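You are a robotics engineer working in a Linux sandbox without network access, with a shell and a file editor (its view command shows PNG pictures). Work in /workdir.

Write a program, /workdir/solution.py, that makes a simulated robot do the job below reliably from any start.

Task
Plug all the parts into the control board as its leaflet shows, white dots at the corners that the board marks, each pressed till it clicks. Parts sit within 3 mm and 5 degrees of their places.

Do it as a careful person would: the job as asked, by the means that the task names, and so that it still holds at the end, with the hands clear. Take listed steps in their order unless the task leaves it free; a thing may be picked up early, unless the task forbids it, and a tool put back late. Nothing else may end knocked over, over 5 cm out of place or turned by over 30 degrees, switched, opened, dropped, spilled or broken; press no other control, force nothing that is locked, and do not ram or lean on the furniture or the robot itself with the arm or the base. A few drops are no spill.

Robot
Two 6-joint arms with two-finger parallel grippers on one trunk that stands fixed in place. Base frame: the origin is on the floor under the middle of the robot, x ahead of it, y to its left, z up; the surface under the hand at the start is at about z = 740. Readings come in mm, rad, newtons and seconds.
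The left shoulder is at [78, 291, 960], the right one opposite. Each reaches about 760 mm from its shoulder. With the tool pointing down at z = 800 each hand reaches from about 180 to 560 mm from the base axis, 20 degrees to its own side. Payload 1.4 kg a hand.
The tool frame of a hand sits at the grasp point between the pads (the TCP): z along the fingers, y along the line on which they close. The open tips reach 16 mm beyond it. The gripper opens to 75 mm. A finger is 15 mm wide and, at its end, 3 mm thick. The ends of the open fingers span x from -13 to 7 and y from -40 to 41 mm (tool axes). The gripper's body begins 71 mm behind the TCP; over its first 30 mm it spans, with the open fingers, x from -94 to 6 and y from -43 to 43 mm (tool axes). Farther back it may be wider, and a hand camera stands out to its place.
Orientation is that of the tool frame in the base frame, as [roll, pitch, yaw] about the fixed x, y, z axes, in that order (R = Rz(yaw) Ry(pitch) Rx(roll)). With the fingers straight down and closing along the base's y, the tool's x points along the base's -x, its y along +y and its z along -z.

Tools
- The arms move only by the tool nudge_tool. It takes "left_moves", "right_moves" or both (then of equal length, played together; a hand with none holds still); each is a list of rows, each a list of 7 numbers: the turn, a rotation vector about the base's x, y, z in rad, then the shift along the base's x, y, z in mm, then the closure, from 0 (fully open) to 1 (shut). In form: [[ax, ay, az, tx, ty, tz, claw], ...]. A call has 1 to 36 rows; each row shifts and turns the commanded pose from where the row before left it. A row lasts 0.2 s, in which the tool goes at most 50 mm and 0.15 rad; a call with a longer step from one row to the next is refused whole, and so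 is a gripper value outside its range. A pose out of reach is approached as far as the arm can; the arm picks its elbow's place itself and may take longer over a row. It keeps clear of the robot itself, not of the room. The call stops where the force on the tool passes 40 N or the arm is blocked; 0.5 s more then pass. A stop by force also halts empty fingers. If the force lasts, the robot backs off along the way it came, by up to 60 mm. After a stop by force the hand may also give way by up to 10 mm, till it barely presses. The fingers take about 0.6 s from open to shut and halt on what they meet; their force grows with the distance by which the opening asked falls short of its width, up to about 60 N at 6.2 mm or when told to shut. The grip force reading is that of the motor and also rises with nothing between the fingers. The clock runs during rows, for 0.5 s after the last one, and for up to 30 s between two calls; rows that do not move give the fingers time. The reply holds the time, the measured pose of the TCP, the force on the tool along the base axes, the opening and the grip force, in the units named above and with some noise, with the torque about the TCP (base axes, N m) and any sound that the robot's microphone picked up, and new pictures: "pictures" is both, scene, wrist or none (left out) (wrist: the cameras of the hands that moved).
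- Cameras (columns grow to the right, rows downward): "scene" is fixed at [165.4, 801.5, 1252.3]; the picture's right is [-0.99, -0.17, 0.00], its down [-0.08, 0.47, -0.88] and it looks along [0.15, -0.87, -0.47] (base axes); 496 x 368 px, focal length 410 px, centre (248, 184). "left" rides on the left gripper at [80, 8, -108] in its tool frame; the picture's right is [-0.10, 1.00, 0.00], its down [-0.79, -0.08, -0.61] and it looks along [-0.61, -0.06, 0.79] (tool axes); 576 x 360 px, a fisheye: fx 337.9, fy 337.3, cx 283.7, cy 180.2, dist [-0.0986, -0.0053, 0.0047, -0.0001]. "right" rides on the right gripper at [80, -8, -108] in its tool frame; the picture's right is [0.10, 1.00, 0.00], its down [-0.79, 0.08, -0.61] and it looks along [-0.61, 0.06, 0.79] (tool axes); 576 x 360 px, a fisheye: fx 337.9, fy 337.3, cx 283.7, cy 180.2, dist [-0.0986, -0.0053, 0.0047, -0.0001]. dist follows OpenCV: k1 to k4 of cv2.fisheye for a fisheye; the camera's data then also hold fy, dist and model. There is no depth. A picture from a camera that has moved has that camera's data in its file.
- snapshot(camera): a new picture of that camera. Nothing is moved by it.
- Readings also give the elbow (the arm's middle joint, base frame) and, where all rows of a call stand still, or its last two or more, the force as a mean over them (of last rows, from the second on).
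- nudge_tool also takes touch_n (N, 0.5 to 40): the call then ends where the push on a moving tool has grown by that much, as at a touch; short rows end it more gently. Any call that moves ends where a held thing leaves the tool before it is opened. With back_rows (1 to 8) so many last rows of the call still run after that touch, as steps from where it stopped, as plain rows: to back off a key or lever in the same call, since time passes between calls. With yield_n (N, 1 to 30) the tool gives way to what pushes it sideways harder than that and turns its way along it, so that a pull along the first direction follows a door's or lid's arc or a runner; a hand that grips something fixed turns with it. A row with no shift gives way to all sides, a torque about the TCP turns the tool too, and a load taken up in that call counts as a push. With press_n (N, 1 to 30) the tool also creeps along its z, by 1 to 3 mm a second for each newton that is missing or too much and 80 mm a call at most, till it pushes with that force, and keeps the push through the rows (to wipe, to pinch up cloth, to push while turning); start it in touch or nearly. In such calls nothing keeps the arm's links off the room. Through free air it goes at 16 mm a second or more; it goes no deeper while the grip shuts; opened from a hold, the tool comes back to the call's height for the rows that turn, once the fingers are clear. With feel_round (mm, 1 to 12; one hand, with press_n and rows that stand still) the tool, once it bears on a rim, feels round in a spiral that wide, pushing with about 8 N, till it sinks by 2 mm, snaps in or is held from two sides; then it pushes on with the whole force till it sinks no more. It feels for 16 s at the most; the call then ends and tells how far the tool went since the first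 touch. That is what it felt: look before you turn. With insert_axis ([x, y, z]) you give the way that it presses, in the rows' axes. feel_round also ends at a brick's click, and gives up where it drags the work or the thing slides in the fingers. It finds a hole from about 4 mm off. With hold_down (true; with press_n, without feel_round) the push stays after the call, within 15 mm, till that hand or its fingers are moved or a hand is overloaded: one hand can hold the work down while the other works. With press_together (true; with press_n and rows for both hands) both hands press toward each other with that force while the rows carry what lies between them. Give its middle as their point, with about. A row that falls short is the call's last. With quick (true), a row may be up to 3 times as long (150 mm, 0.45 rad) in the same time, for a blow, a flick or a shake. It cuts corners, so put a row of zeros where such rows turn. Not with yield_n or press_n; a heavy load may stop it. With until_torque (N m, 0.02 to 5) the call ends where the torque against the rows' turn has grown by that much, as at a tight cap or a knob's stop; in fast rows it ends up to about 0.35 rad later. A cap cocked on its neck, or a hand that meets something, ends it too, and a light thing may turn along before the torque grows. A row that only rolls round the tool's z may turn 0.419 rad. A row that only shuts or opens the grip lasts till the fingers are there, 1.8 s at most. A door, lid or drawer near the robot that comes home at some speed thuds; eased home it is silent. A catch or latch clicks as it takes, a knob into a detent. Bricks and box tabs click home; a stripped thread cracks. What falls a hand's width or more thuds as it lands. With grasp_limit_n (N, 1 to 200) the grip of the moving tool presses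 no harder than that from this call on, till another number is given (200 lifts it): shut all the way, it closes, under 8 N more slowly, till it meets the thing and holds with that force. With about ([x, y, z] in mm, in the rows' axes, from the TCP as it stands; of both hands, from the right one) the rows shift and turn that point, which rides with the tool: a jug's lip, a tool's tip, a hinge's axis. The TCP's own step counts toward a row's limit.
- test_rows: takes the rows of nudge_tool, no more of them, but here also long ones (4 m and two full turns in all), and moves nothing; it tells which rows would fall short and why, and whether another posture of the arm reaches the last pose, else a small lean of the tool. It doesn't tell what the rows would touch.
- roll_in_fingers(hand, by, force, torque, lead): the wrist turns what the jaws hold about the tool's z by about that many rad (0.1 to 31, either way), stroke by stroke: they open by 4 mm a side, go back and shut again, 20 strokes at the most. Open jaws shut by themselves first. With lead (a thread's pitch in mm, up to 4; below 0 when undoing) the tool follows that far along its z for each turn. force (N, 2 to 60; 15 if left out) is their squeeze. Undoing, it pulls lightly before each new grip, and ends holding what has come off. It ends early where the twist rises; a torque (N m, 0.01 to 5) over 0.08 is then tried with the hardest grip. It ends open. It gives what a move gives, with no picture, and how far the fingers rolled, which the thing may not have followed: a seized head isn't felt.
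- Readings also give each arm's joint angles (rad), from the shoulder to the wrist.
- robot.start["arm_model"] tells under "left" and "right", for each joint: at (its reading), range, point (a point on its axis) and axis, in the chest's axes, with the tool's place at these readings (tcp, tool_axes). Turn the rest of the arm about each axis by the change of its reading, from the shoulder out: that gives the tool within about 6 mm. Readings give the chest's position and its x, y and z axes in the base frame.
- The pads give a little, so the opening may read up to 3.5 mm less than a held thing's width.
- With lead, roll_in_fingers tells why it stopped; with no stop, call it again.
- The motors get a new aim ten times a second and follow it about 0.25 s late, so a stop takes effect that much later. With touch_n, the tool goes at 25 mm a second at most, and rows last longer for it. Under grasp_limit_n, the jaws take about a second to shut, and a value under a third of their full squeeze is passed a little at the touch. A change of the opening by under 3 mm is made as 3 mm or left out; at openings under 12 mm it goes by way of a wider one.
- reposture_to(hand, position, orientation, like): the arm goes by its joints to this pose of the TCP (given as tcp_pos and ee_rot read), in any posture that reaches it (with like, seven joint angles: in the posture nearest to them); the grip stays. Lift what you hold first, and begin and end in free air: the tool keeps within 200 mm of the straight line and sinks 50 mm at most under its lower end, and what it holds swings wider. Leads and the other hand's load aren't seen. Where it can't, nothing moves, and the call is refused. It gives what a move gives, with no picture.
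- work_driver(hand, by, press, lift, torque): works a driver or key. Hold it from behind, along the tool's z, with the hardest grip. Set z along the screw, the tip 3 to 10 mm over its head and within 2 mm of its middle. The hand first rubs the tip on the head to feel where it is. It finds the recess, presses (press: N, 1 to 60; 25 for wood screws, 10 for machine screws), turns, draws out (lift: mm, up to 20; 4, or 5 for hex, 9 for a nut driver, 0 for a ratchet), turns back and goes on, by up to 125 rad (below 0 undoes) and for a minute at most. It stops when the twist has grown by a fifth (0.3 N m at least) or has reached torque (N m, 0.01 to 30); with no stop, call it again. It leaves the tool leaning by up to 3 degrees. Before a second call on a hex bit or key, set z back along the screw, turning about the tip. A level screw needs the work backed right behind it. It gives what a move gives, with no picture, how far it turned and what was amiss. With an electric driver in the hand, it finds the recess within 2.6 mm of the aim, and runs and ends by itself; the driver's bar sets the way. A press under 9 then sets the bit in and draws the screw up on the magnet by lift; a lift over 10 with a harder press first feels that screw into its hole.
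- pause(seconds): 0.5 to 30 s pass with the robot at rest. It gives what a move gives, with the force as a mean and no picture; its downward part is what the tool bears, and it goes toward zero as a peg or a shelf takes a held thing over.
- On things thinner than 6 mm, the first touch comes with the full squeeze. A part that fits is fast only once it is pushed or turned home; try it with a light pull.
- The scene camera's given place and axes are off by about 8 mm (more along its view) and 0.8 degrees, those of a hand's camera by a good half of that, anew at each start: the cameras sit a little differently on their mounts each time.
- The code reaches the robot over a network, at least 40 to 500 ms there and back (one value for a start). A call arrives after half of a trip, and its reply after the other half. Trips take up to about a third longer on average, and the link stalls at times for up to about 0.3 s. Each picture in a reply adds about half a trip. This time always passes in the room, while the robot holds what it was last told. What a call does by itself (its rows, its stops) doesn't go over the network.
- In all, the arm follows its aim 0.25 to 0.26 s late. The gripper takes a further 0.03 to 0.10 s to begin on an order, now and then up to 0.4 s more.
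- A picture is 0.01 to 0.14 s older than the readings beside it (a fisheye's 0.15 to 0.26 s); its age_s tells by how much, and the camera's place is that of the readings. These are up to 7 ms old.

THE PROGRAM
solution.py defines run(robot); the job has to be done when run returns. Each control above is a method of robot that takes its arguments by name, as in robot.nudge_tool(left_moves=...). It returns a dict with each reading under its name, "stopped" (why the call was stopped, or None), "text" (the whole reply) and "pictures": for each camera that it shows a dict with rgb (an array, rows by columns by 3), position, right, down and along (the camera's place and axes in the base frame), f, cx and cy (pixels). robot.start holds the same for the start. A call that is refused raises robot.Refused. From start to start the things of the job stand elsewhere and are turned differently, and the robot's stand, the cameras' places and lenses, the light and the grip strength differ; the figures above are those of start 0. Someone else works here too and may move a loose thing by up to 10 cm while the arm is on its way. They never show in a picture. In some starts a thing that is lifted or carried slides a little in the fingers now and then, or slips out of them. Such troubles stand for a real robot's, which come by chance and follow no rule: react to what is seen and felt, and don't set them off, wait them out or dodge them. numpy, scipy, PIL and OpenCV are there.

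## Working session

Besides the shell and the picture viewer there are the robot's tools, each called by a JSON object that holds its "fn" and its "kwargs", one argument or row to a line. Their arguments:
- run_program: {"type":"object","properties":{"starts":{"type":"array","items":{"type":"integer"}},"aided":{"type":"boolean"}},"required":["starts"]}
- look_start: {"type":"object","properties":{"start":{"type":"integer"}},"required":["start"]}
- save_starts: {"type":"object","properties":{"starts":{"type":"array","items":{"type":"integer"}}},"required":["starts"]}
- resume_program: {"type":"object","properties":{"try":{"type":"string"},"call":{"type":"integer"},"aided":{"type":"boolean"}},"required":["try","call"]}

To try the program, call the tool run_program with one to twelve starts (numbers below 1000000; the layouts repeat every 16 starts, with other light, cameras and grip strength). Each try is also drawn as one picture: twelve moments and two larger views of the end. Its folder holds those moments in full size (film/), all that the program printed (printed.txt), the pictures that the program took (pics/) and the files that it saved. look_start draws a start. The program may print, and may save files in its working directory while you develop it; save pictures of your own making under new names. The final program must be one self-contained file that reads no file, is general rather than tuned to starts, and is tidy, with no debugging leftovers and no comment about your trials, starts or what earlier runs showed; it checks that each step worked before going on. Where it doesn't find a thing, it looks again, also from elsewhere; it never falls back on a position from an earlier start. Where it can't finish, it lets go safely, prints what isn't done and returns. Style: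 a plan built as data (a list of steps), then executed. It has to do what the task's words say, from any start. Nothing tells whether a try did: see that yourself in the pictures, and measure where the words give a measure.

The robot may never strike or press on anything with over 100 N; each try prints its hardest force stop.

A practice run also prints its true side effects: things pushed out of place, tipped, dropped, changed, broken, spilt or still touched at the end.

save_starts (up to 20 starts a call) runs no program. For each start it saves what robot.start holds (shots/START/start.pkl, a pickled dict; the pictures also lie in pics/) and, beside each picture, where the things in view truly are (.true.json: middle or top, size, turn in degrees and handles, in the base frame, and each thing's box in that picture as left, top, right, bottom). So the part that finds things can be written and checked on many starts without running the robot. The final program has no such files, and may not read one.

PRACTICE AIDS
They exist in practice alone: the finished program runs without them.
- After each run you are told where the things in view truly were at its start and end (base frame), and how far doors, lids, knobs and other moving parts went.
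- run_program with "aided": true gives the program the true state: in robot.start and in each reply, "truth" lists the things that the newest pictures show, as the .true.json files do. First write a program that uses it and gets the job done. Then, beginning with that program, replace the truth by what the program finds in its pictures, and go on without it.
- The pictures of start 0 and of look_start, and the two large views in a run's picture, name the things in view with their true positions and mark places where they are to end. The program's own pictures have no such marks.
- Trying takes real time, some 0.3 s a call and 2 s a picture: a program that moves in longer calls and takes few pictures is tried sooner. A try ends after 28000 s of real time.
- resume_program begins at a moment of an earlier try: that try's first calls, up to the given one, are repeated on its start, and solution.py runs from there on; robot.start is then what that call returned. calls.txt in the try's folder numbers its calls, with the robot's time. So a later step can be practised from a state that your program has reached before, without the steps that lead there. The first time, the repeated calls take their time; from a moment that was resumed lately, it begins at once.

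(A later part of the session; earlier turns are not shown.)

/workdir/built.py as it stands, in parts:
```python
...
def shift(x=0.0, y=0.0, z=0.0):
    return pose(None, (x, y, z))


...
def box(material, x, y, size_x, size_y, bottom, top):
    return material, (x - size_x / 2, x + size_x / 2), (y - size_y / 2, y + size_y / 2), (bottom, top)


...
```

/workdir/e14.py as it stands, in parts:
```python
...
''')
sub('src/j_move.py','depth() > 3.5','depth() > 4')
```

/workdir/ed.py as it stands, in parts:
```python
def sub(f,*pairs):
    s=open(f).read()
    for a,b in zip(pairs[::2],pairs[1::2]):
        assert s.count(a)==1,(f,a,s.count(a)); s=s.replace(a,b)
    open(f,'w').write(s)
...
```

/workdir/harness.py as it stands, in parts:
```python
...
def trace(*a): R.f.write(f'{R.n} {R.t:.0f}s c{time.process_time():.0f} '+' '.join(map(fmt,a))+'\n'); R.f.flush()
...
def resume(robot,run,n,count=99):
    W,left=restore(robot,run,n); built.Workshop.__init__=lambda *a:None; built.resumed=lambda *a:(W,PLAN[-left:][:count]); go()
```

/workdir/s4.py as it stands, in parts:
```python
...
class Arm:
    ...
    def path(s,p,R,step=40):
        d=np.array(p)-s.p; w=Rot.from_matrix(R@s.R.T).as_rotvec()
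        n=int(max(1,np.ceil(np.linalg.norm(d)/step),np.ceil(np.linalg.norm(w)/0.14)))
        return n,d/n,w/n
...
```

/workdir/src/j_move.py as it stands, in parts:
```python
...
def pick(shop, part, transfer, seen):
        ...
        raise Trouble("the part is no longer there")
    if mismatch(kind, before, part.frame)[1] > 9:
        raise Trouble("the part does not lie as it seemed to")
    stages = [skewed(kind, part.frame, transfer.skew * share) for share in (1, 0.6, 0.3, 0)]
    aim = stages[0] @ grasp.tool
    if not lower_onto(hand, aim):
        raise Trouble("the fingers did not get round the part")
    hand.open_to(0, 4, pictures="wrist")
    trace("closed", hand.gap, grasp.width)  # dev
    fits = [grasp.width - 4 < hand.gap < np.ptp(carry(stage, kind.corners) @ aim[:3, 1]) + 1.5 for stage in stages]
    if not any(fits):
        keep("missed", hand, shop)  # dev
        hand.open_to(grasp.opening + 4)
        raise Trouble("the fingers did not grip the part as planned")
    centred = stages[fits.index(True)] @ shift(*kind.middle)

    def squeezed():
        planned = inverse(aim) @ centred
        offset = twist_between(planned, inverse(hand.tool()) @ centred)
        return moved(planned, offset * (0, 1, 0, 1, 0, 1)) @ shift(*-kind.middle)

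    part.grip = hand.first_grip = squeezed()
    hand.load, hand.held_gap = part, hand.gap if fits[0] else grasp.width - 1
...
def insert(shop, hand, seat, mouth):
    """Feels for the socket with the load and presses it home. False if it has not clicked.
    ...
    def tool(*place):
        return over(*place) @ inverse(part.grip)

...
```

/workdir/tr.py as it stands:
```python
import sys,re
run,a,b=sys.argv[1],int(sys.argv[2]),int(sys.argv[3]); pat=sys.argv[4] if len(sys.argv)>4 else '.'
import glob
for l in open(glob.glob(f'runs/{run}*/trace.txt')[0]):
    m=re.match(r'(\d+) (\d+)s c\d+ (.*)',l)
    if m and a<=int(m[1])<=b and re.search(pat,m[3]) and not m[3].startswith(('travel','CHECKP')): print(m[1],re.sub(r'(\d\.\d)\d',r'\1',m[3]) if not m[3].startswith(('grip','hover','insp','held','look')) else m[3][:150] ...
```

```bash
cd /workdir; cat src/c_model.py; sed -n 1,110p src/e_find.py
```

```text
PALETTE = dict(void=(120, 120, 120), table=(200, 188, 172), cutting=(61, 95, 76), mat=(82, 110, 145),
               wood=(185, 130, 75), plate=(69, 70, 74), pcb=(49, 101, 70), black=(52, 51, 53),
               white=(230, 230, 230), print=(150, 172, 150), green=(60, 155, 81), orange=(238, 133, 50),
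               grey=(112, 113, 117), metal=(170, 170, 170), yellow=(235, 195, 50), red=(215, 53, 46),
               blue=(32, 72, 165), azure=(56, 90, 168), navy=(60, 66, 78))
MATERIALS = list(PALETTE)
COLOURS = np.array(list(PALETTE.values()), float)

# ---------------------------------------------------------------- the bench

TABLE, BOARD_TOP, RIM = -8.0, 17.6, 8.0
MAT = (-180.4, 159.5), (-299.5, 301)
Socket = namedtuple("Socket", "x y size_x size_y material dotted print_width")
SOCKETS = {
    "CPU": Socket(-44, -36, 18.2, 44.2, "black", True, 11),
    "DRV A": Socket(4, 16, 16.2, 22.3, "black", True, 17),
    "DRV B": Socket(4, -20, 16.2, 22.3, "black", True, 17),
    "5 V": Socket(4, -56, 21.1, 15.1, "black", True, 8),
    "RX": Socket(4, -90, 13.2, 21.1, "black", True, 7.5),
    "K1": Socket(4, 88, 13.2, 20.4, "black", False, 7),
    "K2": Socket(4, 52, 13.2, 20.4, "black", False, 7),
    "SENSORS": Socket(46, -70, 9.5, 32.1, "grey", True, 24),
    "POWER": Socket(46, -8, 9.5, 24.4, "orange", True, 20),
    "MOTOR B": Socket(46, 46, 9.5, 17.0, "green", True, 22),
    "MOTOR A": Socket(46, 88, 9.5, 17.0, "green", True, 22),
    "50 A": Socket(-44, 12, 4.7, 26.6, "white", False, 11),
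    "40 A": Socket(-44, 50, 4.7, 26.6, "white", False, 11),
    "30 A": Socket(-44, 88, 4.7, 26.6, "white", False, 11),
}
SHAFT = (-44, -88)
HOLDERS = [(110, 216, 18.2, 44.6), (45, 165.7, 15.3, 21.6), (45, 246, 13.4, 21.3), (-25.2, 165.7, 16.4, 22.5),
           (-25.2, 246, 16.4, 22.5), (-95.3, 165.7, 20.6, 13.4), (-95.3, 246, 13.5, 20.4),
           (110, -209.3, 9, 31.5), (40, -169.6, 9, 16.3), (40, -249.3, 9, 16.3), (-27.6, -169.6, 9, 23.8),
           (-94.6, -174.7, 4.5, 26.6), (-94.6, -254.4, 4.5, 26.6), (-150, -174.7, 4.5, 26.6)]


def board_solids():
    solids = [box("plate", 0, 0, 152, 232, 0, 7.8), box("black", 0, 0, 132, 212, 7.8, BOARD_TOP - 2),
              box("pcb", 0, 0, 140, 220, BOARD_TOP - 2, BOARD_TOP),
              box("print", 63, 20, 3.5, 61, BOARD_TOP, BOARD_TOP + 0.05),
              box("metal", *SHAFT, 12.7, 12.7, BOARD_TOP, BOARD_TOP + 7),
              cylinder("metal", *SHAFT, 5.8, BOARD_TOP, BOARD_TOP + 22)]
    for s in SOCKETS.values():
        solids += walls(s.material, s.x, s.y, s.size_x, s.size_y, 2, BOARD_TOP, BOARD_TOP + RIM)
        solids.append(box("print", s.x - s.size_x / 2 - 5.7, s.y, 3.8, s.print_width, BOARD_TOP, BOARD_TOP + 0.05))
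        if s.dotted:
            solids.append(cylinder("white", s.x - s.size_x / 2 - 3.7, s.y + s.size_y / 2 + 4.2, 5,
                                   BOARD_TOP, BOARD_TOP + 0.1))
    return solids


BOARD = Shape(board_solids())
BENCH = Shape([("table", (-217, 330), (-560, 560), (-38, TABLE - 0.6)),
               ("cutting", (-200.6, 169.8), (-308.6, 310), (TABLE - 0.6, TABLE + 0.4)),
               ("wood", *MAT, (TABLE, -1.6)), ("mat", (-178.5, 157.7), (-297, 298.5), (-1.6, 0))]
              + [wall for holder in HOLDERS for wall in walls("black", *holder, 7, 0, 7.9)])

# Where a part sits on the board, and how far above that it first touches.
Seat = namedtuple("Seat", "frame mouth")
SEATS = {label: Seat(shift(s.x, s.y, BOARD_TOP), RIM) for label, s in SOCKETS.items()}
SEATS["shaft"] = Seat(shift(*SHAFT, BOARD_TOP + 11.5), 10.5)


# ---------------------------------------------------------------- the parts
# A part's frame has its origin under the middle of its plug, and the bench's axes once it is plugged in.

def dot(x, y, height):
    return cylinder("white", x, y, 4.2, height, height + 0.3)


def fuse(colour):
    return [box("metal", 0, 0, 3.5, 25.4, 0, 10.7), box(colour, 0, 0, 3.7, 7.6, 0.8, 10.7),
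            box(colour, 0, 0, 8.9, 29, 10.7, 30), box("metal", 0, 0, 4.6, 7, 30, 30.05)]


def terminal(colour, ways):
    length, places = 7.62 * ways, 7.62 * (np.arange(ways) - (ways - 1) / 2)
    return ([box(colour, 0, 0, 8, length, 0, 8.3), box(colour, 2.9, 0, 15, length, 8.3, 22.2),
             dot(-1, length / 2 - 2.4, 22.2)]
            + [box("black", 10.4, y, 0.2, 3.6, 11.7, 16.1) for y in places]
            + [cylinder("metal", 5.5, y, 4.2, 22.2, 22.3) for y in places])


PART_SOLIDS = {
    "processor": [box("black", 0, 0, 17, 43, 0, 13.6), box("azure", 0, 0, 19, 45, 13.6, 15.2),
                  box("metal", 0, 18.3, 8.8, 8, 15.2, 18.8), box("black", 0, -4.9, 8.4, 8.4, 15.2, 16.2),
                  box("wood", 0, -15.8, 3.2, 3.9, 15.2, 16.8), box("metal", 2.5, 5.7, 3, 4.4, 15.2, 16.4),
                  dot(-4.4, 11.5, 15.2)],
    "driver": [box("black", 0, 0, 15, 21, 0, 8.5), box("red", 0, 0, 17, 23, 8.5, 10.1),
               box("blue", 0, -3.1, 13.5, 14.3, 10.1, 12.1), box("black", 3.6, 8, 5, 5, 10.1, 13.6),
               cylinder("wood", 3.6, 8, 2.8, 13.6, 13.9), dot(-4.6, 8, 10.1)]
              + [box("blue", 0, -3.1 + 3.3 * fin, 13.5, 1.1, 12.1, 22) for fin in range(-2, 3)],
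    "regulator": [box("black", 0, 0, 20, 14, 0, 8.4), box("pcb", 0, 0, 22, 16, 8.4, 10),
                  box("grey", 4.6, 0, 11.5, 11.5, 10, 18), cylinder("metal", -6.2, -3, 7.5, 10, 19),
                  dot(-6.1, 4.9, 10)],
    "receiver": [box("black", 0, 0, 12, 20, 0, 8.3), box("navy", 0, 0, 30, 20, 8.3, 20),
                 box("yellow", 4.3, 0, 17.8, 16.9, 20, 20.1), dot(-12.1, 7.5, 20)],
    "relay": [box("black", 0, 0, 12, 19, 0, 8.6), box("yellow", 0, 0, 15.6, 22.7, 8.6, 30.7)],
    "grey terminal": terminal("grey", 4), "orange terminal": terminal("orange", 3),
    "green terminal": terminal("green", 2),
    "red fuse": fuse("red"), "orange fuse": fuse("orange"), "green fuse": fuse("green"),
    "knob": [cylinder("black", 0, 0, 20, 0, 16), cylinder("metal", 0, 0, 15, 16, 16.3)],
}

# Each part and its socket, in the leaflet's order.
LEAFLET = [("processor", "CPU"), ("driver", "DRV A"), ("driver", "DRV B"), ("regulator", "5 V"), ("receiver", "RX"),
           ("relay", "K1"), ("relay", "K2"), ("grey terminal", "SENSORS"), ("orange terminal", "POWER"),
           ("green terminal", "MOTOR A"), ("green terminal", "MOTOR B"), ("red fuse", "50 A"),
           ("orange fuse", "40 A"), ("green fuse", "30 A"), ("knob", "shaft")]


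# ---------------------------------------------------------------- finding parts

def sphere(count):
    index = np.arange(count) + 0.5
    z, angle = 1 - 2 * index / count, index * np.pi * (3 - 5 ** 0.5)
    return np.stack([np.sqrt(1 - z * z) * np.cos(angle), np.sqrt(1 - z * z) * np.sin(angle), z], 1)


DIRECTIONS = sphere(240).astype(np.float32)
SLOPES = np.array([0, 0.55, 1.0])
RESTS = {"upright": np.eye(4), "back": spin("y", -90), "front": spin("y", 90), "left": spin("x", -90),
         "right": spin("x", 90), "head": spin("y", 180)}


def surface(shape, spacing):
    """Spots on all faces of a shape: rows of place, normal, area and material."""
    spots = []
    for low, high, form, material in zip(shape.low, shape.high, shape.forms, shape.materials):
        half, counts = (high - low) / 2, np.maximum(((high - low) / spacing).round(), 1).astype(int)
        for axis, sign in itertools.product(range(3), (-1, 1)):
            ticks = [[sign] if k == axis else (np.arange(n) + 0.5) * 2 / n - 1 for k, n in enumerate(counts)]
            units = np.array(list(itertools.product(*ticks)))
            area = 4 * half.prod() / half[axis] / len(units)
            for unit in units if area > 1.5 else ():
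                normal, radius = sign * np.eye(3)[axis], np.hypot(*unit[:2])
                if form and axis < 2:
                    unit = np.r_[unit[:2] / radius, unit[2]]
                    normal = unit * (1, 1, 0)
                if not form or axis < 2 or radius < 1:
                    spots.append([*(low + half * (1 + unit)), *normal, area / (radius ** 2 if form and axis < 2 else 1),
                                  material])
    return np.array(spots, np.float32)


class Kind:
    """One kind of part: its shape, spots on its surface, and from which directions each can be seen."""

    def __init__(self, name):
        self.name, self.shape = name, Shape(PART_SOLIDS[name])
        self.turns = range(0, 360, 15) if name == "knob" else (0, 180) if name == "relay" or "fuse" in name else (0,)
        self.low, self.high = self.shape.low.min(0), self.shape.high.max(0)
        self.middle = (self.low + self.high) / 2
        spots = surface(self.shape, 2.6)
        eyes, rays = (spots[:, None, :3] + 100 * DIRECTIONS).T, -DIRECTIONS.T[..., None]
        first = np.min([(enter_cylinder if form else enter_box)(eyes, rays, low, high)[0]
                        for low, high, form in zip(self.shape.low, self.shape.high, self.shape.forms)], 0)
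        facing = DIRECTIONS @ spots[:, 3:6].T > 0
        open_to = (first > 99.95) & facing
        used = open_to.sum(0) > 15
        self.open_to = (open_to | ~facing & (open_to.sum(0) > 90))[:, used]
        self.points, self.normals, self.areas = spots[used, :3], spots[used, 3:6], spots[used, 6]
        self.materials, self.spot_material = np.unique(spots[used, 7].astype(int), return_inverse=True)
        corners = np.r_[self.shape.lattice[[not form for form in self.shape.forms]].reshape(-1, 3), self.points]
        self.corners = corners[ConvexHull(corners).vertices]
        self.rests = np.array([self.resting(spin("z", yaw) @ rest, 0, 0, 0) for face, rest in RESTS.items()
                               if len(self.turns) == 1 or face not in ("front", "right") for yaw in range(0, 360, 20)
                               if face not in ("upright", "head") or yaw < 360 / len(self.turns)])

    def centre(self, frame):
        return frame[..., :3, :3] @ self.middle + frame[..., :3, 3]

    def resting(self, attitude, x, y, ground):
        """The pose with that attitude whose middle is over (x, y) and which touches the ground."""
        lowest = carry(attitude, self.corners)[:, 2].min()
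        return shift(*(x, y) - carry(attitude, self.middle)[:2], ground - lowest) @ attitude


def ground_height(x, y):
    on_mat = (MAT[0][0] < x) & (x < MAT[0][1]) & (MAT[1][0] < y) & (y < MAT[1][1])
    return np.where((np.abs(x) < 70) & (np.abs(y) < 110), BOARD_TOP, np.where(on_mat, 0, TABLE))


def tone(colours):
    return np.log(np.maximum(colours, 0) + np.float32(14))


def oddness(difference, hue=0.2, darker=0.35, lighter=0.35):
    """From 0 to 1, how unlike two tones are, if light and shade may differ by about so much."""
    red, green, blue = np.moveaxis(difference, -1, 0)
    light = (red + green + blue) / 3
    cost = (red * red + green * green + blue * blue - 3 * light * light) / hue ** 2
    cost += (light / np.where(light < 0, np.float32(darker), np.float32(lighter))) ** 2
    return cost / (cost + 3)


class View:
    """A picture from a known pose, with what in it differs from the bodies known to be there."""

    def __init__(self, shot, camera, bodies):
        self.shot, self.camera = shot, camera
        drawing = draw(shot.lens, camera, bodies, shot.whole, 1)
        image, model, trust = paint(shot, drawing, shot.whole, 1, 0.5, 24)
        plain = np.select([drawing.material == MATERIALS.index(name) for name in ("mat", "pcb", "table")],
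                          [1, 0.2, 0.02]).astype(np.float32)[drawing.face] * (trust > 0.5)
        seen, drawn = (layer * plain[..., None] for layer in (image, nominal_colours(drawing)[drawing.face]))
        gain = np.divide(*(blur(layer, 24) + 0.02 * layer.mean((0, 1)) + 1e-4 for layer in (seen, drawn)))
        seen = tone(image / gain)
        on_mat = blur(np.float32(drawing.material == MATERIALS.index("mat"))[drawing.face], 1.5)
        odd = oddness(seen - tone(model / gain), 0.15 - 0.09 * on_mat, 0.35, 0.25 - 0.15 * on_mat)
        small = cv2.resize((image / gain).clip(0, 255).astype(np.uint8), None, fx=0.25, fy=0.25)
        clutter = oddness(seen - tone(cv2.resize(cv2.medianBlur(small, 21), shot.lens.size).astype(np.float32)), 0.15)
        odd = np.select([drawing.face == 0, (drawing.material == MATERIALS.index("table"))[drawing.face]],
                        [np.maximum(clutter, 0.35), np.minimum(odd, clutter + 0.15)], odd)
        depth = cv2.dilate(drawing.depth, np.ones((3, 3)))
        self.layers = np.dstack([seen, odd, shot.clear, depth]).astype(np.float16)

    def pixels(self, points):
        return self.shot.lens.project(carry(inverse(self.camera), points)).astype(np.float32)
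```

```bash
cd /workdir; python3 tr.py 045_start93 434 455 '^(?!miss|look)' | cut -c1-200; grep -n -i "snap\|pop" runs/045_start93/replies.txt | wc -l; python3 tr.py 045_start93 455 600 '^(pressed|after|PLAN|HEARD|DONE|sits|leaned)' | cut -c1-160
```

```text
434 inspect red fuse 0.52 0.78 [2.02 0.11] True
434 PLAN red fuse right True 1.7 x -35.0 55.0 0 [0.0 6.8 25.3] [-140.9 -238.0 14.5]
435 hover 0.54 0.90 [0.00 -0.00 0.12 0.28 0.23 -0.02]
436 down [2.0 -0.2 -3.1]
437 down [0.9 0.7 -1.6]
438 down [0.8 0.1 -0.3]
439 closed 8.0 8.9
439 held True 0.80 0.84 [-0.01 -0.04 0.26 0.20 -0.10 -0.01]
440 lifted 35.0 31.6 -1.8
441 grip 0 [0.71 0.70 0.71 0.52] [152.00 153.00 152.00 152.00 152.00] -0.30 [0.10 -0.10 0.10 0.00 0.00 -0.00]
441 boardfit 0.7
443 above [0 0] [-0.7 0.5 -0.3 -0.1 0.8 11.5]
444 entered [-0.0 0.2 0.3 0.2 1.2 6.6]
445 leaned [-0.2 0.1 0.1 0.2 0.1 5.8]
447 pressed 14 5.3 False [1.0 2.8 9.3]
449 pressed 21 9.1 False [0.3 3.0 14.9]
451 pressed 27 14.8 True [-1.0 2.3 20.3]
452 after [-1.1 -0.4 0.7 0.2 0.9 0.0]
454 DONE plug the red fuse into 50 A
455 inspect orange fuse 0.47 0.86 [2.04 3.47] False
455 PLAN orange fuse right False 16.3 y -24.7 -35.0 0 [14.4 0.0 10.3] [-190.7 52.4 0.0]
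15
455 PLAN orange fuse right False 16.3 y -24.7 -35.0 0 [14.4 0.0 10.3] [-190.7 52.4 0.0]
465 PLAN orange fuse right False 12.2 z -35.0 55.0 0 [12.2 -10.4 15.0] [-141.8 -235.2 4.4]
477 PLAN orange fuse left True 2.5 x -35.0 55.0 0 [0.0 -6.8 25.3] [-138.3 208.8 14.5]
491 leaned [0.1 0.4 -0.1 -0.4 0.6 5.5]
493 pressed 14 6.7 False [1.5 -2.7 9.4]
495 pressed 21 8.3 True [1.1 0.7 1.8]
496 after [0.7 -0.2 -0.4 0.1 -0.3 0.8]
498 DONE plug the orange fuse into 40 A
500 PLAN green fuse right False 16.0 y 5.0 5.0 0 [14.3 0.0 17.7] [83.2 -261.3 4.4]
511 PLAN green fuse right False 12.2 z -35.0 55.0 0 [12.2 -10.4 15.0] [-141.7 -233.7 4.4]
522 PLAN green fuse left True 2.5 x -35.0 55.0 0 [0.0 -6.8 25.3] [-138.4 210.4 14.5]
535 leaned [-0.0 -0.0 -0.0 -0.0 0.8 6.7]
537 pressed 14 5.6 False [1.6 -2.5 7.8]
539 pressed 21 5.0 False [-0.3 0.7 1.6]
541 pressed 27 8.4 True [1.0 -1.1 -0.3]
542 after [0.9 -1.5 -0.7 0.5 0.1 1.0]
544 DONE plug the green fuse into 30 A
546 PLAN knob right True 1.2 x 45.0 45.0 0 [0.0 -6.0 18.4] [34.9 282.9 8.1]
556 leaned [-0.3 0.2 0.1 0.0 -0.8 1.8]
558 pressed 14 10.7 False [0.4 1.1 10.7]
560 pressed 21 13.0 True [0.6 1.3 18.4]
561 after [-0.1 0.1 0.1 -0.1 -0.9 0.9]
563 DONE plug the knob into shaft
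566 sits processor [726.0 671.0 707.0 380.0 430.0]
566 sits driver [303.0 201.0 417.0 344.0 272.0]
566 sits driver [266.0 167.0 373.0 294.0 234.0]
566 sits regulator [244.0 146.0 307.0 306.0 198.0]
566 sits receiver [500.0 334.0 344.0 455.0 472.0]
566 sits relay [666.0 460.0 487.0 414.0 440.0]
566 sits relay [597.0 447.0 517.0 460.0 345.0]
566 sits orange terminal [296.0 219.0 463.0 351.0 391.0]
566 sits green terminal [105.0 115.0 227.0 203.0 127.0]
566 sits red fuse [333.0 230.0 340.0 113.0 229.0]
566 sits orange fuse [419.0 318.0 415.0 270.0 196.0]
566 sits green fuse [236.0 249.0 276.0 173.0 142.0]
566 sits knob [309.0 347.0 351.0 351.0 346.0]
567 sits grey terminal [408.0 285.0 452.0 283.0 289.0]
567 sits green terminal [224.0 258.0 269.0 261.0 166.0]
567 DONE see that every part sits in its socket
```

```bash
cd /workdir; cat ed.py; cat harness.py; ls runs/045_start102/ck; cat src/k_run.py src/a_head.py
```

```text
def sub(f,*pairs):
    s=open(f).read()
    for a,b in zip(pairs[::2],pairs[1::2]):
        assert s.count(a)==1,(f,a,s.count(a)); s=s.replace(a,b)
    open(f,'w').write(s)
def cut(f,a,b,new):
    s=open(f).read(); i=s.index(a); j=s.index(b,i) if b else len(s); open(f,'w').write(s[:i]+new+s[j:])
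"""dev harness: logs calls, traces, checkpoints"""
import sys; sys.path.insert(0,'/workdir')
import os,pickle,time,copyreg,io
import built
from built import *
cv2.setNumThreads(1)
def fmt(x):
    if isinstance(x,(float,np.floating)): return f'{x:.2f}'
    if isinstance(x,(np.ndarray,tuple,list)): return '['+' '.join(fmt(v) for v in x)+']'
    return str(x)
class Log:
    def __init__(s,robot,n=0): s.robot=robot; s.start=robot.start; s.Refused=robot.Refused; s.n=n; s.t=0; s.last=robot.start; s.f=open('trace.txt','w'); s.c=open('replies.txt','w'); s.p=open('calls.pkl','wb'); pickle.dump(('start',{},{a:b for a,b in robot.start.items() if a not in('pictures','text')}),s.p)
    def __getattr__(s,name):
        def f(**k):
            r=getattr(s.robot,name)(**k); s.n+=1; s.t=r.get('time_s',s.t); s.last=r
            s.c.write(f"#{s.n} {name} { {a:(len(b) if 'moves' in a else b) for a,b in k.items()} }\n{r['text']}\n"); s.c.flush()
            pickle.dump((name,k,{a:b for a,b in r.items() if a not in('pictures','text')}),s.p); s.p.flush()
            if r.get('stopped'): trace('STOPPED',r['stopped'])
            return r
        return f
R=None
def trace(*a): R.f.write(f'{R.n} {R.t:.0f}s c{time.process_time():.0f} '+' '.join(map(fmt,a))+'\n'); R.f.flush()
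def keep(tag,hand,W,extra=None):
    if tag=='look' and not KEEP_LOOK: return
    p=hand.reply['pictures'].get(hand.side)
    if not p: return
    d=dict(extra=extra,cal=hand.calibration.bench_place(),tag=tag,n=R.n,side=hand.side,p=dict(p,rgb=cv2.imencode('.png',p['rgb'])[1]),tool=hand.tool(),mount=hand.mount,gap=hand.gap,place=W.place,truth=hand.reply.get('truth'),joints=hand.joints,
        board=W.board,parts=[(q.kind.name,q.frame if q.seat is None else W.board@q.seat,q.grip,q.seat is not None) for q in W.parts])
    os.makedirs('keep',exist_ok=True); pickle.dump(d,open(f'keep/{R.n:04d}_{tag}.pkl','wb'))
KEEP_LOOK=False
built.trace=trace; built.keep=keep
class P(pickle.Pickler):
    def persistent_id(s,o):
        if isinstance(o,Log): return 'robot'
        if o is R.Refused: return 'refused'
        if isinstance(o,Kind): return 'k'+o.name
        if isinstance(o,Terrain): return 'terrain'
        if isinstance(o,np.ndarray) and o.size>40000: return 'big'
KINDS={}
class U(pickle.Unpickler):
    def persistent_load(s,i):
        if i=='robot': return R
        if i[0]=='k':
            if i not in KINDS: KINDS[i]=Kind(i[1:])
            return KINDS[i]
def checkpoint(W,extra=None):
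    os.makedirs('ck',exist_ok=True); P(open(f'ck/{R.n}.pkl','wb')).dump((W,extra)); trace('CHECKPOINT')
built.checkpoint=checkpoint
def begin(robot,n=0):
    global R; R=Log(robot,n); return R
def restore(robot,run,n):
    begin(robot,n); W,extra=U(open(f'/workdir/runs/{run}/ck/{n}.pkl','rb')).load()
    for h in W.hands: h.lens.grids={}; h.popped=False
    for q in W.parts: q.prods=getattr(q,'prods',0); q.stood=getattr(q,'stood',[])
    W.refusal=robot.Refused; W.map_terrain(); return W,extra
TW=np.repeat([DEG,1],3)
import traceback,resource
def go():
    try: built.run(R)
    except Exception: trace('CRASH',traceback.format_exc()); print('crash')
    print('cpu',int(time.process_time()),'MB',resource.getrusage(0).ru_maxrss//1024)
def whole(robot): begin(robot); go()
def resume(robot,run,n,count=99):
    W,left=restore(robot,run,n); built.Workshop.__init__=lambda *a:None; built.resumed=lambda *a:(W,PLAN[-left:][:count]); go()
134.pkl
165.pkl
20.pkl
207.pkl
228.pkl
249.pkl
279.pkl
309.pkl
347.pkl
381.pkl
4.pkl
424.pkl
442.pkl
530.pkl
551.pkl
583.pkl
586.pkl
66.pkl
83.pkl


def clear_hands(shop):
    """Sets down whatever is still held and parks both hands."""
    for hand in shop.hands:
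        if hand.load:
            recover(shop, hand)
        hand.closure = 0.0
        if shop.terrain and not hand.parked:
            shop.park(hand, rest=3)


# ---------------------------------------------------------------- the plan

Step = namedtuple("Step", "title action arguments", defaults=[()])
PLAN = [
    Step("find where the hands' cameras sit", Workshop.prepare),
    Step("find the board and the parts", Workshop.survey),
    Step("bring forward the parts that lie behind the board", fetch_far_parts),
    *[Step(f"plug the {name} into {label}", plug, (name, label)) for name, label in LEAFLET],
    Step("see that every part sits in its socket", review, (LEAFLET,)),
]
LAST_STEP = Step("take the hands clear", clear_hands)


def attempt(shop, step):
    """Carries out a step, up to three times if it meets trouble, and tells whether it worked."""
    for _ in range(3):
        try:
            step.action(shop, *step.arguments)
            return True
        except Exception as trouble:
            trace("ATTEMPT", trouble if isinstance(trouble, Trouble) else "CRASH " + __import__("traceback").format_exc())  # dev
            print(f"{step.title}: {trouble}")
    return False


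def run(robot):
    shop, left = Workshop(robot), list(PLAN)
    shop, left = resumed(shop, left)  # dev
    while left and attempt(shop, left[0]):
        trace("DONE", left[0].title)  # dev
        left.pop(0)
        checkpoint(shop, len(left))  # dev
    if not attempt(shop, LAST_STEP):
        left.append(LAST_STEP)
    print("Not done: " + "; ".join(step.title for step in left) if left else "All parts have clicked home.")
"""Plugs the fifteen loose parts into the control board in the order of its leaflet.

Lengths are in mm. Poses are 4 x 4 matrices. The bench frame has its origin on the blue mat under
the middle of the board, x away from the robot, y to its left and z up.
"""
import contextlib
import functools
import itertools
from collections import namedtuple

import cv2
import numpy as np
from scipy.ndimage import map_coordinates
from scipy.optimize import least_squares, linear_sum_assignment
from scipy.spatial import ConvexHull
from scipy.spatial.transform import Rotation

DEG = np.pi / 180


# ---------------------------------------------------------------- poses

def turn(vector):
    return cv2.Rodrigues(np.array(vector, float))[0]


def turn_vector(rotation):
    return Rotation.from_matrix(rotation).as_rotvec()


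def pose(rotation=None, place=(0, 0, 0)):
    result = np.eye(4)
    if rotation is not None:
        result[:3, :3] = rotation
    result[:3, 3] = place
    return result


def shift(x=0.0, y=0.0, z=0.0):
    return pose(None, (x, y, z))


def spin(axis, degrees):
    return pose(turn(np.eye(3)["xyz".index(axis)] * degrees * DEG))


def inverse(frame):
    return pose(frame[:3, :3].T, -frame[:3, :3].T @ frame[:3, 3])


def carry(frame, points):
    return np.asarray(points, float) @ frame[:3, :3].T + frame[:3, 3]


def moved(frame, twist):
    """The frame turned about its own origin and shifted, both along the outer axes."""
    return pose(turn(twist[:3]) @ frame[:3, :3], frame[:3, 3] + twist[3:])


def twist_between(start, end):
    return np.r_[turn_vector(end[:3, :3] @ start[:3, :3].T), end[:3, 3] - start[:3, 3]]


def apart(a, b):
    """Distance in mm and angle in degrees between two poses."""
    twist = twist_between(a, b)
    return np.linalg.norm(twist[3:]), np.linalg.norm(twist[:3]) / DEG
```

```bash
cd /workdir; cat src/g_hand.py
```

```text
# ---------------------------------------------------------------- the hand's shape

FINGER_FRONT, FINGER_TIP = 6.4, 15.7
FINGER_SECTIONS = np.array([  # z, x of the sloping edge, y of the pad, y of the back
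    (FINGER_TIP, -5.3, 0.3, 2.7), (-13.4, -28, 0.8, 7.5), (-38, -53, 2, 17.7), (-54, -90, 2.7, 24.3),
    (-66, -94, 3, 25)])
FINGER_OUTLINE = np.array([(6.4, 22.2, -48.7), (6.6, 7.5, -13.4), (6.4, 2.75, 14.7), (5.2, 0.65, 15.7),
                           (-5.3, 0.25, 14.6), (-19.3, 0.1, -3), (-35.9, 1.3, -21.4), (-45.7, 1.95, -31.8)])
WIDEST = 75.0


def finger_shape(sign):
    rings = [[(x, sign * y, z) for x in (FINGER_FRONT, edge) for y in (pad, back)]
             for z, edge, pad, back in FINGER_SECTIONS]
    return Shape([hull("black", a + b) for a, b in zip(rings, rings[1:])]
                 + [("black", (-94, 9), sorted((-45 * sign, 27 * sign)), (-100, -56))])


FINGERS = {sign: finger_shape(sign) for sign in (1, -1)}


def finger_bodies(tool, gap):
    return [(shape, tool @ shift(y=sign * gap / 2)) for sign, shape in FINGERS.items()]


def nominal_mount(side):
    return shift(80, 8 * SIDE[side], -108) @ spin("z", 5.7 * SIDE[side]) @ spin("y", -37.6) @ spin("z", 90)


def outline_distance(rgb):
    """Signed distance from the outline of dark things, on a grid of quarter pixels."""
    grey = cv2.resize(blur(rgb.astype(np.float32).mean(2), 0.7), None, fx=4, fy=4, interpolation=cv2.INTER_CUBIC)
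    low, high = cv2.erode(grey, np.ones((41, 41))), cv2.dilate(grey, np.ones((41, 41)))
    dark = np.where(high - low > 45, grey < (high + low) / 2, grey < 85).astype(np.uint8)
    return blur(cv2.distanceTransform(1 - dark, cv2.DIST_L2, 5) - cv2.distanceTransform(dark, cv2.DIST_L2, 5), 1.5) / 4


def fit_mount(side, lens, views):
    """The camera's pose on the hand, from (picture, gap) views of the fingers before a light wall.

    Also gives the misfit in pixels.
    """
    outline = np.concatenate([np.linspace(a, b, count + 2)[1:-1] for a, b, count in
                              zip(FINGER_OUTLINE, FINGER_OUTLINE[1:], (14, 8, 2, 4, 7, 7, 5))])
    fields = [(outline_distance(rgb), np.concatenate([(outline + (0, gap / 2, 0)) * (1, sign, 1) for sign in FINGERS]))
              for rgb, gap in views]

    def mount(twist):
        return moved(nominal_mount(side), twist * np.repeat([DEG, 1], 3))

    def distances(twist, shifts):
        return np.concatenate([
            map_coordinates(field, (lens.project(carry(inverse(mount(twist)), points - shifts)) * 4 + 1.5).T[::-1],
                            order=1, mode="nearest") for field, points in fields])

    def misfit(twist):
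        return np.r_[distances(twist, 0), twist * np.repeat([0.4, 0.04], 3)]

    shifts = np.array(list(itertools.product(range(-12, 13, 2), repeat=3)))
    order = np.argsort(np.abs(distances(np.zeros(6), shifts[:, None])).clip(0, 5).mean(0))
    fits = [least_squares(misfit, np.r_[0, 0, 0, start] + 0.01, loss="cauchy", f_scale=1) for start in shifts[order[:4]]]
    twist = least_squares(misfit, min(fits, key=lambda fit: fit.cost).x, loss="soft_l1", f_scale=0.3).x
    return mount(twist), np.percentile(np.abs(misfit(twist)), 80)


# ---------------------------------------------------------------- where the hand truly is

LINK_MASSES = ((1, 1.4, (0, 0, 130)), (2, 1.0, (-50, 0, 120)), (3, 0.85, (0, 0, 60)), (5, 0.9, (0, 0, 70)))


def gravity_load(side, joints):
    """The torque of the arm's weight on each joint, as a share of the usual one."""
    frames, torques = chain(side, joints), np.zeros(6)
    for link, mass, centre in LINK_MASSES:
        for j in range(link + 1):
            lever = carry(frames[link], centre) - frames[j][:3, 3]
            torques[j] += frames[j][:3, :3] @ JOINT_AXES[j] @ (-lever[1], lever[0], 0) * mass / 100
    return torques / (1, 5, 4, 1, 1, 1)


class Calibration:
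    """A Kalman filter that learns from pictures how a hand's true pose follows from its readings."""

    OFFSET, SAG, PLAY, LOCAL, STAND, FLANGE = (slice(6 * k, 6 * k + 6) for k in range(6))
    LOCAL_SPREAD = np.array([0.08, 0.1, 0.1, 0.2, 0.2, 0.2]) * DEG

    def __init__(self, side, bench_place):
        self.side = side
        self.stand = pose(None, SHOULDER[side] - bench_place)
        self.state, self.pictures = np.zeros(36), 0
        self.state[self.PLAY] = -0.08 * DEG
        self.spread = np.diag(np.r_[np.array([1.5, 1.5, 1.5, 5, 2.5, 2.5]) * DEG, [0.5 * DEG] * 6, [0.1 * DEG] * 6,
                                    self.LOCAL_SPREAD, [DEG] * 3, 60, 60, 5, [0.5 * DEG] * 3, [1.5] * 3] ** 2)

    def ends(self, state):
        """The base frame in the bench frame, and the true tool frame in the nominal one."""
        return (moved(self.stand, state[self.STAND]) @ pose(None, -SHOULDER[self.side]),
                moved(np.eye(4), state[self.FLANGE]))

    def bench_place(self):
        return inverse(self.ends(self.state)[0])[:3, 3]

    def shoulder(self):
        return self.stand[:3, 3] + self.state[self.STAND][3:]

    def error(self, state, load, heading):
        return state[self.OFFSET] + state[self.SAG] * load + state[self.PLAY] * heading + state[self.LOCAL]

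    def tool(self, joints, heading, state=None, load=None):
        state = self.state if state is None else state
        load = gravity_load(self.side, joints) if load is None else load
        base, flange = self.ends(state)
        return base @ chain(self.side, joints + self.error(state, load, heading))[-1] @ flange

    def true_joints(self, tools):
        base, flange = self.ends(self.state)
        return joints_for(self.side, inverse(base) @ tools @ inverse(flange))

    def readings(self, tool, heading):
        joints = self.true_joints(tool)
        return joints - self.error(self.state, gravity_load(self.side, joints - self.state[self.OFFSET]), heading)

    def travel(self, angle):
        """What a picture told about one posture holds less the farther the arm has moved since."""
        kept = np.ones(36)
        kept[self.LOCAL] = np.exp(-0.03 - angle / 0.6)
        self.state *= kept
        self.spread *= np.outer(kept, kept)
        self.spread[self.LOCAL, self.LOCAL] += np.diag(self.LOCAL_SPREAD ** 2 * (1 - kept[self.LOCAL] ** 2))

    def linearise(self, joints, heading, mount, state):
        load = gravity_load(self.side, joints)
        camera = self.tool(joints, heading, state, load) @ mount
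        slopes = [twist_between(camera, self.tool(joints, heading, state + step, load) @ mount) * 1e4
                  for step in np.eye(36) * 1e-4]
        return camera, np.array(slopes).T

    def learn(self, joints, heading, mount, seen, information):
        noise = np.linalg.inv(information + 1e-6 * np.eye(6)) + np.diag(np.repeat([0.03 * DEG, 0.15], 3) ** 2)
        state = self.state
        for _ in range(2):
            camera, slopes = self.linearise(joints, heading, mount, state)
            surprise = twist_between(camera, seen) + slopes @ (state - self.state)
            excess = surprise @ np.linalg.solve(slopes @ self.spread @ slopes.T + noise, surprise) / 20
            spread = self.spread.copy()
            spread[self.LOCAL, self.LOCAL] += np.diag(self.LOCAL_SPREAD ** 2) * max(excess - 1, 0) * 4
            gain = spread @ slopes.T @ np.linalg.inv(slopes @ spread @ slopes.T + noise)
            state = self.state + gain @ surprise
        self.state, self.spread = state, spread - gain @ slopes @ spread
        self.spread, self.pictures = (self.spread + self.spread.T) / 2, self.pictures + 1


# ---------------------------------------------------------------- moving a hand

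SCATTER = np.array([0.1, 0.16, 0.2, 0.18, 0.13, 0.14]) * DEG
JOINT_SETS = np.array(list(itertools.product((0, 1), repeat=6)))
USUAL_BENCH = np.array([480, 0, 748.0])


class Servo:
    """A Kalman filter that learns where an arm's command stands and by how much each joint trails it."""

    COMMAND, LOCAL = slice(0, 6), slice(6, 12)
    LOCAL_SPREAD = np.array([0.1, 0.13, 0.17, 0.17, 0.1, 0.12]) * DEG
    TERMS = np.array([  # mean and spread, in degrees, of: offset, sag under load, friction, friction under load
        ((0, 0, -0.3, -0.1, 0, 0), (0.1, 0.2, 0.25, 0.15, 0.1, 0.2)),
        ((0, -0.13, 0.2, -0.15, -0.7, 0), (0, 0.12, 0.2, 0.12, 0.5, 0)),
        ((0.23, 0.32, 0.6, 0.48, 0.52, 0.52), (0.07, 0.15, 0.15, 0.1, 0.06, 0.07)),
        ((0, 0.44, 0.03, 0.25, 0.4, 0), (0, 0.08, 0.08, 0.08, 0.3, 0))]) * DEG

    def __init__(self, side, joints):
        self.side, self.state = side, np.r_[np.zeros(12), self.TERMS[:, 0].ravel()]
        self.spread = np.diag(np.r_[np.zeros(6), self.LOCAL_SPREAD, self.TERMS[:, 1].ravel()] ** 2)
        self.restart(joints, 0.2 * DEG)

    def slopes(self):
        """How the commanded joints change as the command turns about its own axes and shifts along the base's."""
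        joints = joints_for(self.side, self.command)
        return np.linalg.solve(jacobian(self.side, joints, np.zeros(3)),
                               np.block([[self.command[:3, :3], np.zeros((3, 3))], [np.zeros((3, 3)), np.eye(3)]]))

    def restart(self, joints, spread):
        """The robot has set the command anew, to about these joints."""
        self.command = chain(self.side, joints)[-1]
        self.spread[self.COMMAND], self.spread[:, self.COMMAND] = 0, 0
        self.spread[self.COMMAND, self.COMMAND] = np.linalg.inv(self.slopes().T @ self.slopes()) * spread ** 2

    def terms(self, joints, heading):
        load = gravity_load(self.side, joints)
        return np.hstack([np.diag(term * np.ones(6)) for term in (0, 1, 1, load, heading, heading * np.abs(load))])

    def lead(self, joints, heading=0):
        return self.terms(joints, heading) @ self.state

    def travel(self, angles):
        """What was learned about the friction at one place holds less the farther a joint has turned since."""
        kept = np.ones(len(self.state))
        kept[self.LOCAL] = np.exp(-np.abs(angles) / (4 * DEG))
        self.state *= kept
        self.spread *= np.outer(kept, kept)
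        self.spread[self.LOCAL, self.LOCAL] += np.diag(self.LOCAL_SPREAD ** 2 * (1 - kept[self.LOCAL] ** 2))

    def learn(self, start, joints, heading):
        """Learns from joints that came to rest in free air. heading is 0 for those that were to stay at the start."""
        heading = np.where((heading == 0) & (np.abs(joints - start) > 0.15 * DEG), np.sign(joints - start), heading)
        slopes = self.terms(joints, heading)
        surprise = joints_for(self.side, self.command) - joints - slopes @ self.state
        stuck = np.abs(joints - start) < 0.1 * DEG
        used = (heading != 0) & ~(stuck & (surprise * heading < 0))
        self.spread[self.LOCAL, self.LOCAL] += np.diag((used & stuck) * surprise ** 2)
        slopes[:, self.COMMAND] = -self.slopes()
        slopes, surprise = slopes[used], surprise[used]
        expected = slopes @ self.spread @ slopes.T + np.diag(SCATTER[used] ** 2)
        expected += np.diag(np.maximum(surprise ** 2 / 6 - expected.diagonal(), 0))
        gain = self.spread @ slopes.T @ np.linalg.inv(expected)
        self.state, self.spread = self.state + gain @ surprise, self.spread - gain @ expected @ gain.T
        self.command = shift(*self.state[3:6]) @ self.command @ pose(turn(self.state[:3]))
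        self.state[self.COMMAND] = 0


class Hand:
    """One arm. Its command is kept ahead of the joints by what their friction swallows."""

    def __init__(self, robot, side):
        self.robot, self.side, self.other = robot, side, None
        self.lens = Lens(robot.start["pictures"][side])
        self.mount = nominal_mount(side)
        self.read(robot.start)
        self.calibration, self.servo, self.heading = Calibration(side, USUAL_BENCH), Servo(side, self.joints), np.zeros(6)
        self.closure, self.parked, self.clicked, self.popped = 0.0, False, False, False
        self.load, self.first_grip, self.held_gap = None, None, 0.0

    def read(self, reply):
        self.reply = reply
        self.joints = joints_for(self.side, pose(Rotation.from_euler("xyz", reply[self.side + "_ee_rot"]).as_matrix(),
                                                 reply[self.side + "_tcp_pos"]))
        self.gap = reply[self.side + "_finger_gap"]

    def tool(self):
        return self.calibration.tool(self.joints, self.heading)

    def readings(self, tool):
        return self.calibration.readings(tool, self.heading)

    def rows(self, commands):
        tools = [self.servo.command, *chain(self.side, commands)[-1]]
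        return {self.side + "_moves": [[*map(float, twist_between(a, b)), float(self.closure)]
                                       for a, b in zip(tools, tools[1:])]}

    def call(self, commands, **options):
        """One call that leads the joints' command through these values. False if it was stopped or cut short."""
        before = self.joints
        self.read(self.robot.nudge_tool(**self.rows(commands), **options))
        self.calibration.travel(np.linalg.norm(self.joints - before))
        self.servo.travel(self.joints - before)
        heard = str(self.reply.get("heard"))
        self.clicked = self.clicked and "pop" not in heard or heard.rfind("snap") > heard.rfind("pop")
        self.popped |= "pop" in heard
        if "pop" in heard or "thud" in heard: trace("HEARD", heard)  # dev
        self.servo.command = chain(self.side, commands[-1])[-1]
        cut_short = "out of reach" in self.reply["text"]
        if cut_short:
            trace("CLIPPED")  # dev
            self.lose_track()
        if self.reply["stopped"]:
            self.servo.restart(self.joints + np.clip((commands[-1] - self.joints) / 8, -0.6 * DEG, 0.6 * DEG), 0.6 * DEG)
            self.other.read(self.reply)
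            self.other.servo.restart(self.other.joints, 0.2 * DEG)
        return not (self.reply["stopped"] or cut_short)

    def lose_track(self):
        """The command is not where it was thought to be: takes it to be near the joints.

        Rows do not move an arm that was pushed past a joint's end, so such an arm is first lifted back into range.
        """
        if slack(self.joints) < -0.02:
            joints = joints_for(self.side, shift(z=40) @ chain(self.side, self.joints)[-1])
            tool = chain(self.side, np.clip(joints, JOINT_LOW + 0.06, JOINT_HIGH - 0.06))[-1]
            self.read(self.robot.reposture_to(hand=self.side, position=tool[:3, 3].tolist(),
                                              orientation=Rotation.from_matrix(tool[:3, :3]).as_euler("xyz").tolist()))
        self.servo.restart(self.joints + self.servo.lead(self.joints, self.heading), 1.5 * DEG)

    def commanded(self):
        return joints_for(self.side, self.servo.command)

    def command(self, corners, rest, **options):
        """Goes through the joint commands, one row to each where the rows' limits allow, and rests for some rows."""
        commands = []
        for start, end in zip([self.commanded(), *corners], corners):
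            for count in itertools.count(1):
                tools = chain(self.side, np.linspace(start, end, count + 1))[-1]
                if (np.array([apart(a, b) for a, b in zip(tools, tools[1:])]) < (45, 8.3)).all():
                    break
            commands += list(np.linspace(start, end, count + 1)[1:])
        commands += [corners[-1]] * rest
        while len(commands) > 36:
            if not self.call(commands[:30]):
                return False
            commands = commands[30:]
        return self.call(commands, **options)

    def follow(self, path, rest=2, touching=False, **options):
        """Runs through joint readings. Unless it may end in touch, it learns from where the joints come to rest."""
        corners, first, moving = [], self.joints, np.zeros(6, bool)
        for last, joints in zip([first, *path], path):
            stepping = np.abs(joints - last) > 0.02 * DEG
            self.heading, moving = np.where(stepping, np.sign(joints - last), self.heading), moving | stepping
            corners.append(joints + self.servo.lead(joints, moving * self.heading))
        if not self.command(corners, rest, **options):
            return False
        trace("miss", self.side[0], touching, rest, (self.joints - path[-1]) / DEG, (path[-1] - first) / DEG)  # dev
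        if rest and not touching and not self.joints[2] < min(STRETCHED, first[2] - 0.1):
            self.servo.learn(first, self.joints, moving * self.heading)
        return True

    def line(self, tool, step):
        """Joint readings along the straight line to the pose, about so many mm apart."""
        start = self.tool()
        twist = twist_between(start, tool)
        shares = np.linspace(0, 1, int(np.linalg.norm(twist * np.repeat([100, 1], 3)) / step) + 2)[1:]
        return [self.within_reach(moved(start, twist * share)) for share in shares]

    def glide(self, tool, step, **options):
        return self.follow(self.line(tool, step), **options)

    def within_reach(self, tool):
        """Joint readings for the pose, drawn in toward the shoulder if it is too far out."""
        shoulder = self.calibration.shoulder()
        for share in np.arange(0, 0.5, 0.005):
            joints = self.readings(shift(*share * (shoulder - tool[:3, 3])[:2]) @ tool)
            if joints[2] > JOINT_LOW[2] + 0.04:
                return np.clip(joints, JOINT_LOW + 0.02, JOINT_HIGH - 0.02)
        return self.joints

    def aim(self, tool, point):
        """Joint readings that bring a point of the tool frame to where that pose has it.

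        Joints stick and slip, so those whose help is worth less than their scatter stay as they are.
        """
        target = self.within_reach(tool)
        slopes = jacobian(self.side, target, point) * np.array([45, 45, 45, 1, 1, 0.6])[:, None]
        miss = slopes @ (target - self.joints)
        steps = np.linalg.pinv(slopes * JOINT_SETS[:, None], 1e-6) @ miss
        scatter = SCATTER * JOINT_SETS * np.where(np.abs(steps) > 0.6 * DEG, 0.7, 1.1)
        scatter[:, 2] *= np.interp(target[2] - STRETCHED, (0, 0.25), (3, 1))
        costs = ((steps @ slopes.T - miss) ** 2).sum(1) + scatter ** 2 @ (slopes ** 2).sum(0)
        return self.joints + steps[costs.argmin()]

    def approach(self, tool, point, rows, **options):
        """A short, exact move."""
        return self.follow(np.linspace(self.joints, self.aim(tool, point), rows + 1)[1:], **options)

    def pushing(self, joints, point, force):
        """The command that aims at the joint readings and presses down there, at a point of the tool frame."""
        return joints + self.servo.lead(joints) + deflection(
            self.side, joints + self.calibration.state[Calibration.OFFSET], point, force)

    def can_push(self, point, force):
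        command = self.pushing(self.joints, point, force)
        return slack(command) > 0.01 and "fall short" not in self.robot.test_rows(**self.rows([command]))["text"]

    def push(self, joints, point, forces, **options):
        return self.command([self.pushing(joints, point, force) for force in forces], 2, **options)

    def open_to(self, gap, rows=4, **options):
        self.closure = float(np.clip(1 - gap / WIDEST, 0, 1))
        self.call([self.commanded()] * rows, **options)

    def picture(self):
        return self.reply["pictures"][self.side]["rgb"]

    def view(self, bodies):
        return View(self.shots()[0], self.tool() @ self.mount, bodies)

    def shots(self):
        """The newest picture without the fingers, and without the load as well."""
        load = [(self.load.kind.shape, self.load.grip)] if self.load else []
        drawing = draw(self.lens, self.mount, finger_bodies(np.eye(4), self.gap) + load, (0, 0, *self.lens.size), 1)
        body = drawing.body[drawing.face]
        inside = self.lens.grid(1)[0][..., 2] > 0.5
        fingers, held = np.uint8((body == 0) | (body == 1)), np.uint8(body == 2)
        clear = inside & (cv2.dilate(fingers, np.ones((4, 4))) == 0)
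        return [Shot(self.lens, self.picture(), mask) for mask in (clear, clear & (cv2.dilate(held, np.ones((13, 13))) == 0))]
```

```bash
cd /workdir; cp -r src src_045; python3 - <<'E'
from ed import *
sub('src/j_move.py',
'''    trace("closed", hand.gap, grasp.width)  # dev
''','''    trace("closed", hand.gap, grasp.width)  # dev
    if "fuse" in kind.name and abs(grasp.tool[2, 1]) > 0.9 and hand.gap < grasp.width - BLADES + 1.5:
        # One finger has passed over the thin blades, so the fuse is held by its body.
        grasp = grasp._replace(tool=shift(z=BLADES / 2) @ grasp.tool, width=grasp.width - BLADES)
        aim = stages[0] @ grasp.tool
        trace("BODY")  # dev
''')
sub('src/c_model.py',
'''def dot(x, y, height):''','''BLADES = 10.7


def dot(x, y, height):''',
'''    return [box("metal", 0, 0, 3.5, 25.4, 0, 10.7), box(colour, 0, 0, 3.7, 7.6, 0.8, 10.7),
            box(colour, 0, 0, 8.9, 29, 10.7, 30),''','''    return [box("metal", 0, 0, 3.5, 25.4, 0, BLADES), box(colour, 0, 0, 3.7, 7.6, 0.8, BLADES),
            box(colour, 0, 0, 8.9, 29, BLADES, 30),''')
E
python3 dev.py; cat > solution.py <<'E'
import sys; sys.path.insert(0,"/workdir")
from harness import *
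def run(robot): resume(robot,'045_start102',442,1)
E
grep -h "^[0-9]* .*closed" runs/04[2-5]_*/trace.txt | awk '$6>29.5 && $6<30.5 {print $5}' | sort -n | uniq -c
```

```text
      1 0.00
      2 18.00
      5 18.40
      4 28.70
      7 28.80
     14 28.90
     17 29.00
     10 29.10
     15 29.20
     10 29.30
     17 29.40
      3 29.50
     10 29.60
      1 29.70
```

{"fn": "resume_program", "kwargs": {
  "try": "045_start102",
  "call": 442
}}

```text
start 102: the program ran to its end; ended at 1470 s after 33 calls; force stops 0; side effects: none; picture: runs/046_start102/film.png
truly, at the start (base frame, mm): processor module middle [396.0, -20.0, 758.0], turned 96.0 degrees; regulator module middle [324.0, 256.0, 753.0], turned -66.0 degrees; receiver module middle [347.0, -7.0, 758.0], turned 124.0 degrees; motor driver middle [327.0, 120.0, 753.0], turned -172.0 degrees; motor driver middle [406.0, 185.0, 756.0], turned -158.0 degrees; plug-in relay middle [363.0, 60.0, 756.0], turned 175.0 degrees; plug-in relay middle [349.0, 188.0, 756.0], turned -145.0 degrees; green blade fuse middle [570.0, -310.0, 752.0], turned -147.0 degrees; orange blade fuse middle [320.0, -263.0, 748.0], turned 172.0 degrees; red blade fuse middle [644.0, -42.0, 752.0], turned 50.0 degrees; two-way terminal block middle [656.0, 54.0, 755.0], turned 72.0 degrees; two-way terminal block middle [501.0, -258.0, 755.0], turned -122.0 degrees; three-way terminal block middle [691.0, -266.0, 751.0], turned 142.0 degrees; four-way terminal block middle [386.0, -245.0, 755.0], turned 158.0 degrees; speed knob middle [582.0, 114.0, 756.0], turned -75.0 degrees; control board middle [515.0, -20.0, 768.0], turned -90.0 degrees
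truly, at the end (base frame, mm): processor module middle [470.0, -56.0, 775.0], turned -90.0 degrees; regulator module middle [518.0, -76.0, 775.0], turned -92.0 degrees; receiver module middle [519.0, -110.0, 776.0], turned -89.0 degrees; motor driver middle [518.0, -4.0, 777.0], turned -89.0 degrees; motor driver middle [518.0, -40.0, 777.0], turned -90.0 degrees; plug-in relay middle [518.0, 68.0, 781.0], turned 90.0 degrees; plug-in relay middle [518.0, 32.0, 781.0], turned 90.0 degrees; green blade fuse middle [570.0, -310.0, 752.0], turned -147.0 degrees; orange blade fuse middle [470.0, 30.0, 780.0], turned 90.0 degrees; red blade fuse middle [470.0, -8.0, 780.0], turned 90.0 degrees; two-way terminal block middle [562.0, 69.0, 777.0], turned -90.0 degrees; two-way terminal block middle [562.0, 27.0, 777.0], turned -91.0 degrees; three-way terminal block middle [563.0, -27.0, 777.0], turned -90.0 degrees; four-way terminal block middle [563.0, -89.0, 777.0], turned -89.0 degrees; speed knob middle [582.0, 114.0, 756.0], turned -75.0 degrees; flux jar middle [395.0, 365.0, 765.0], turned -90.0 degrees
All parts have clicked home.
cpu 29 MB 345
```

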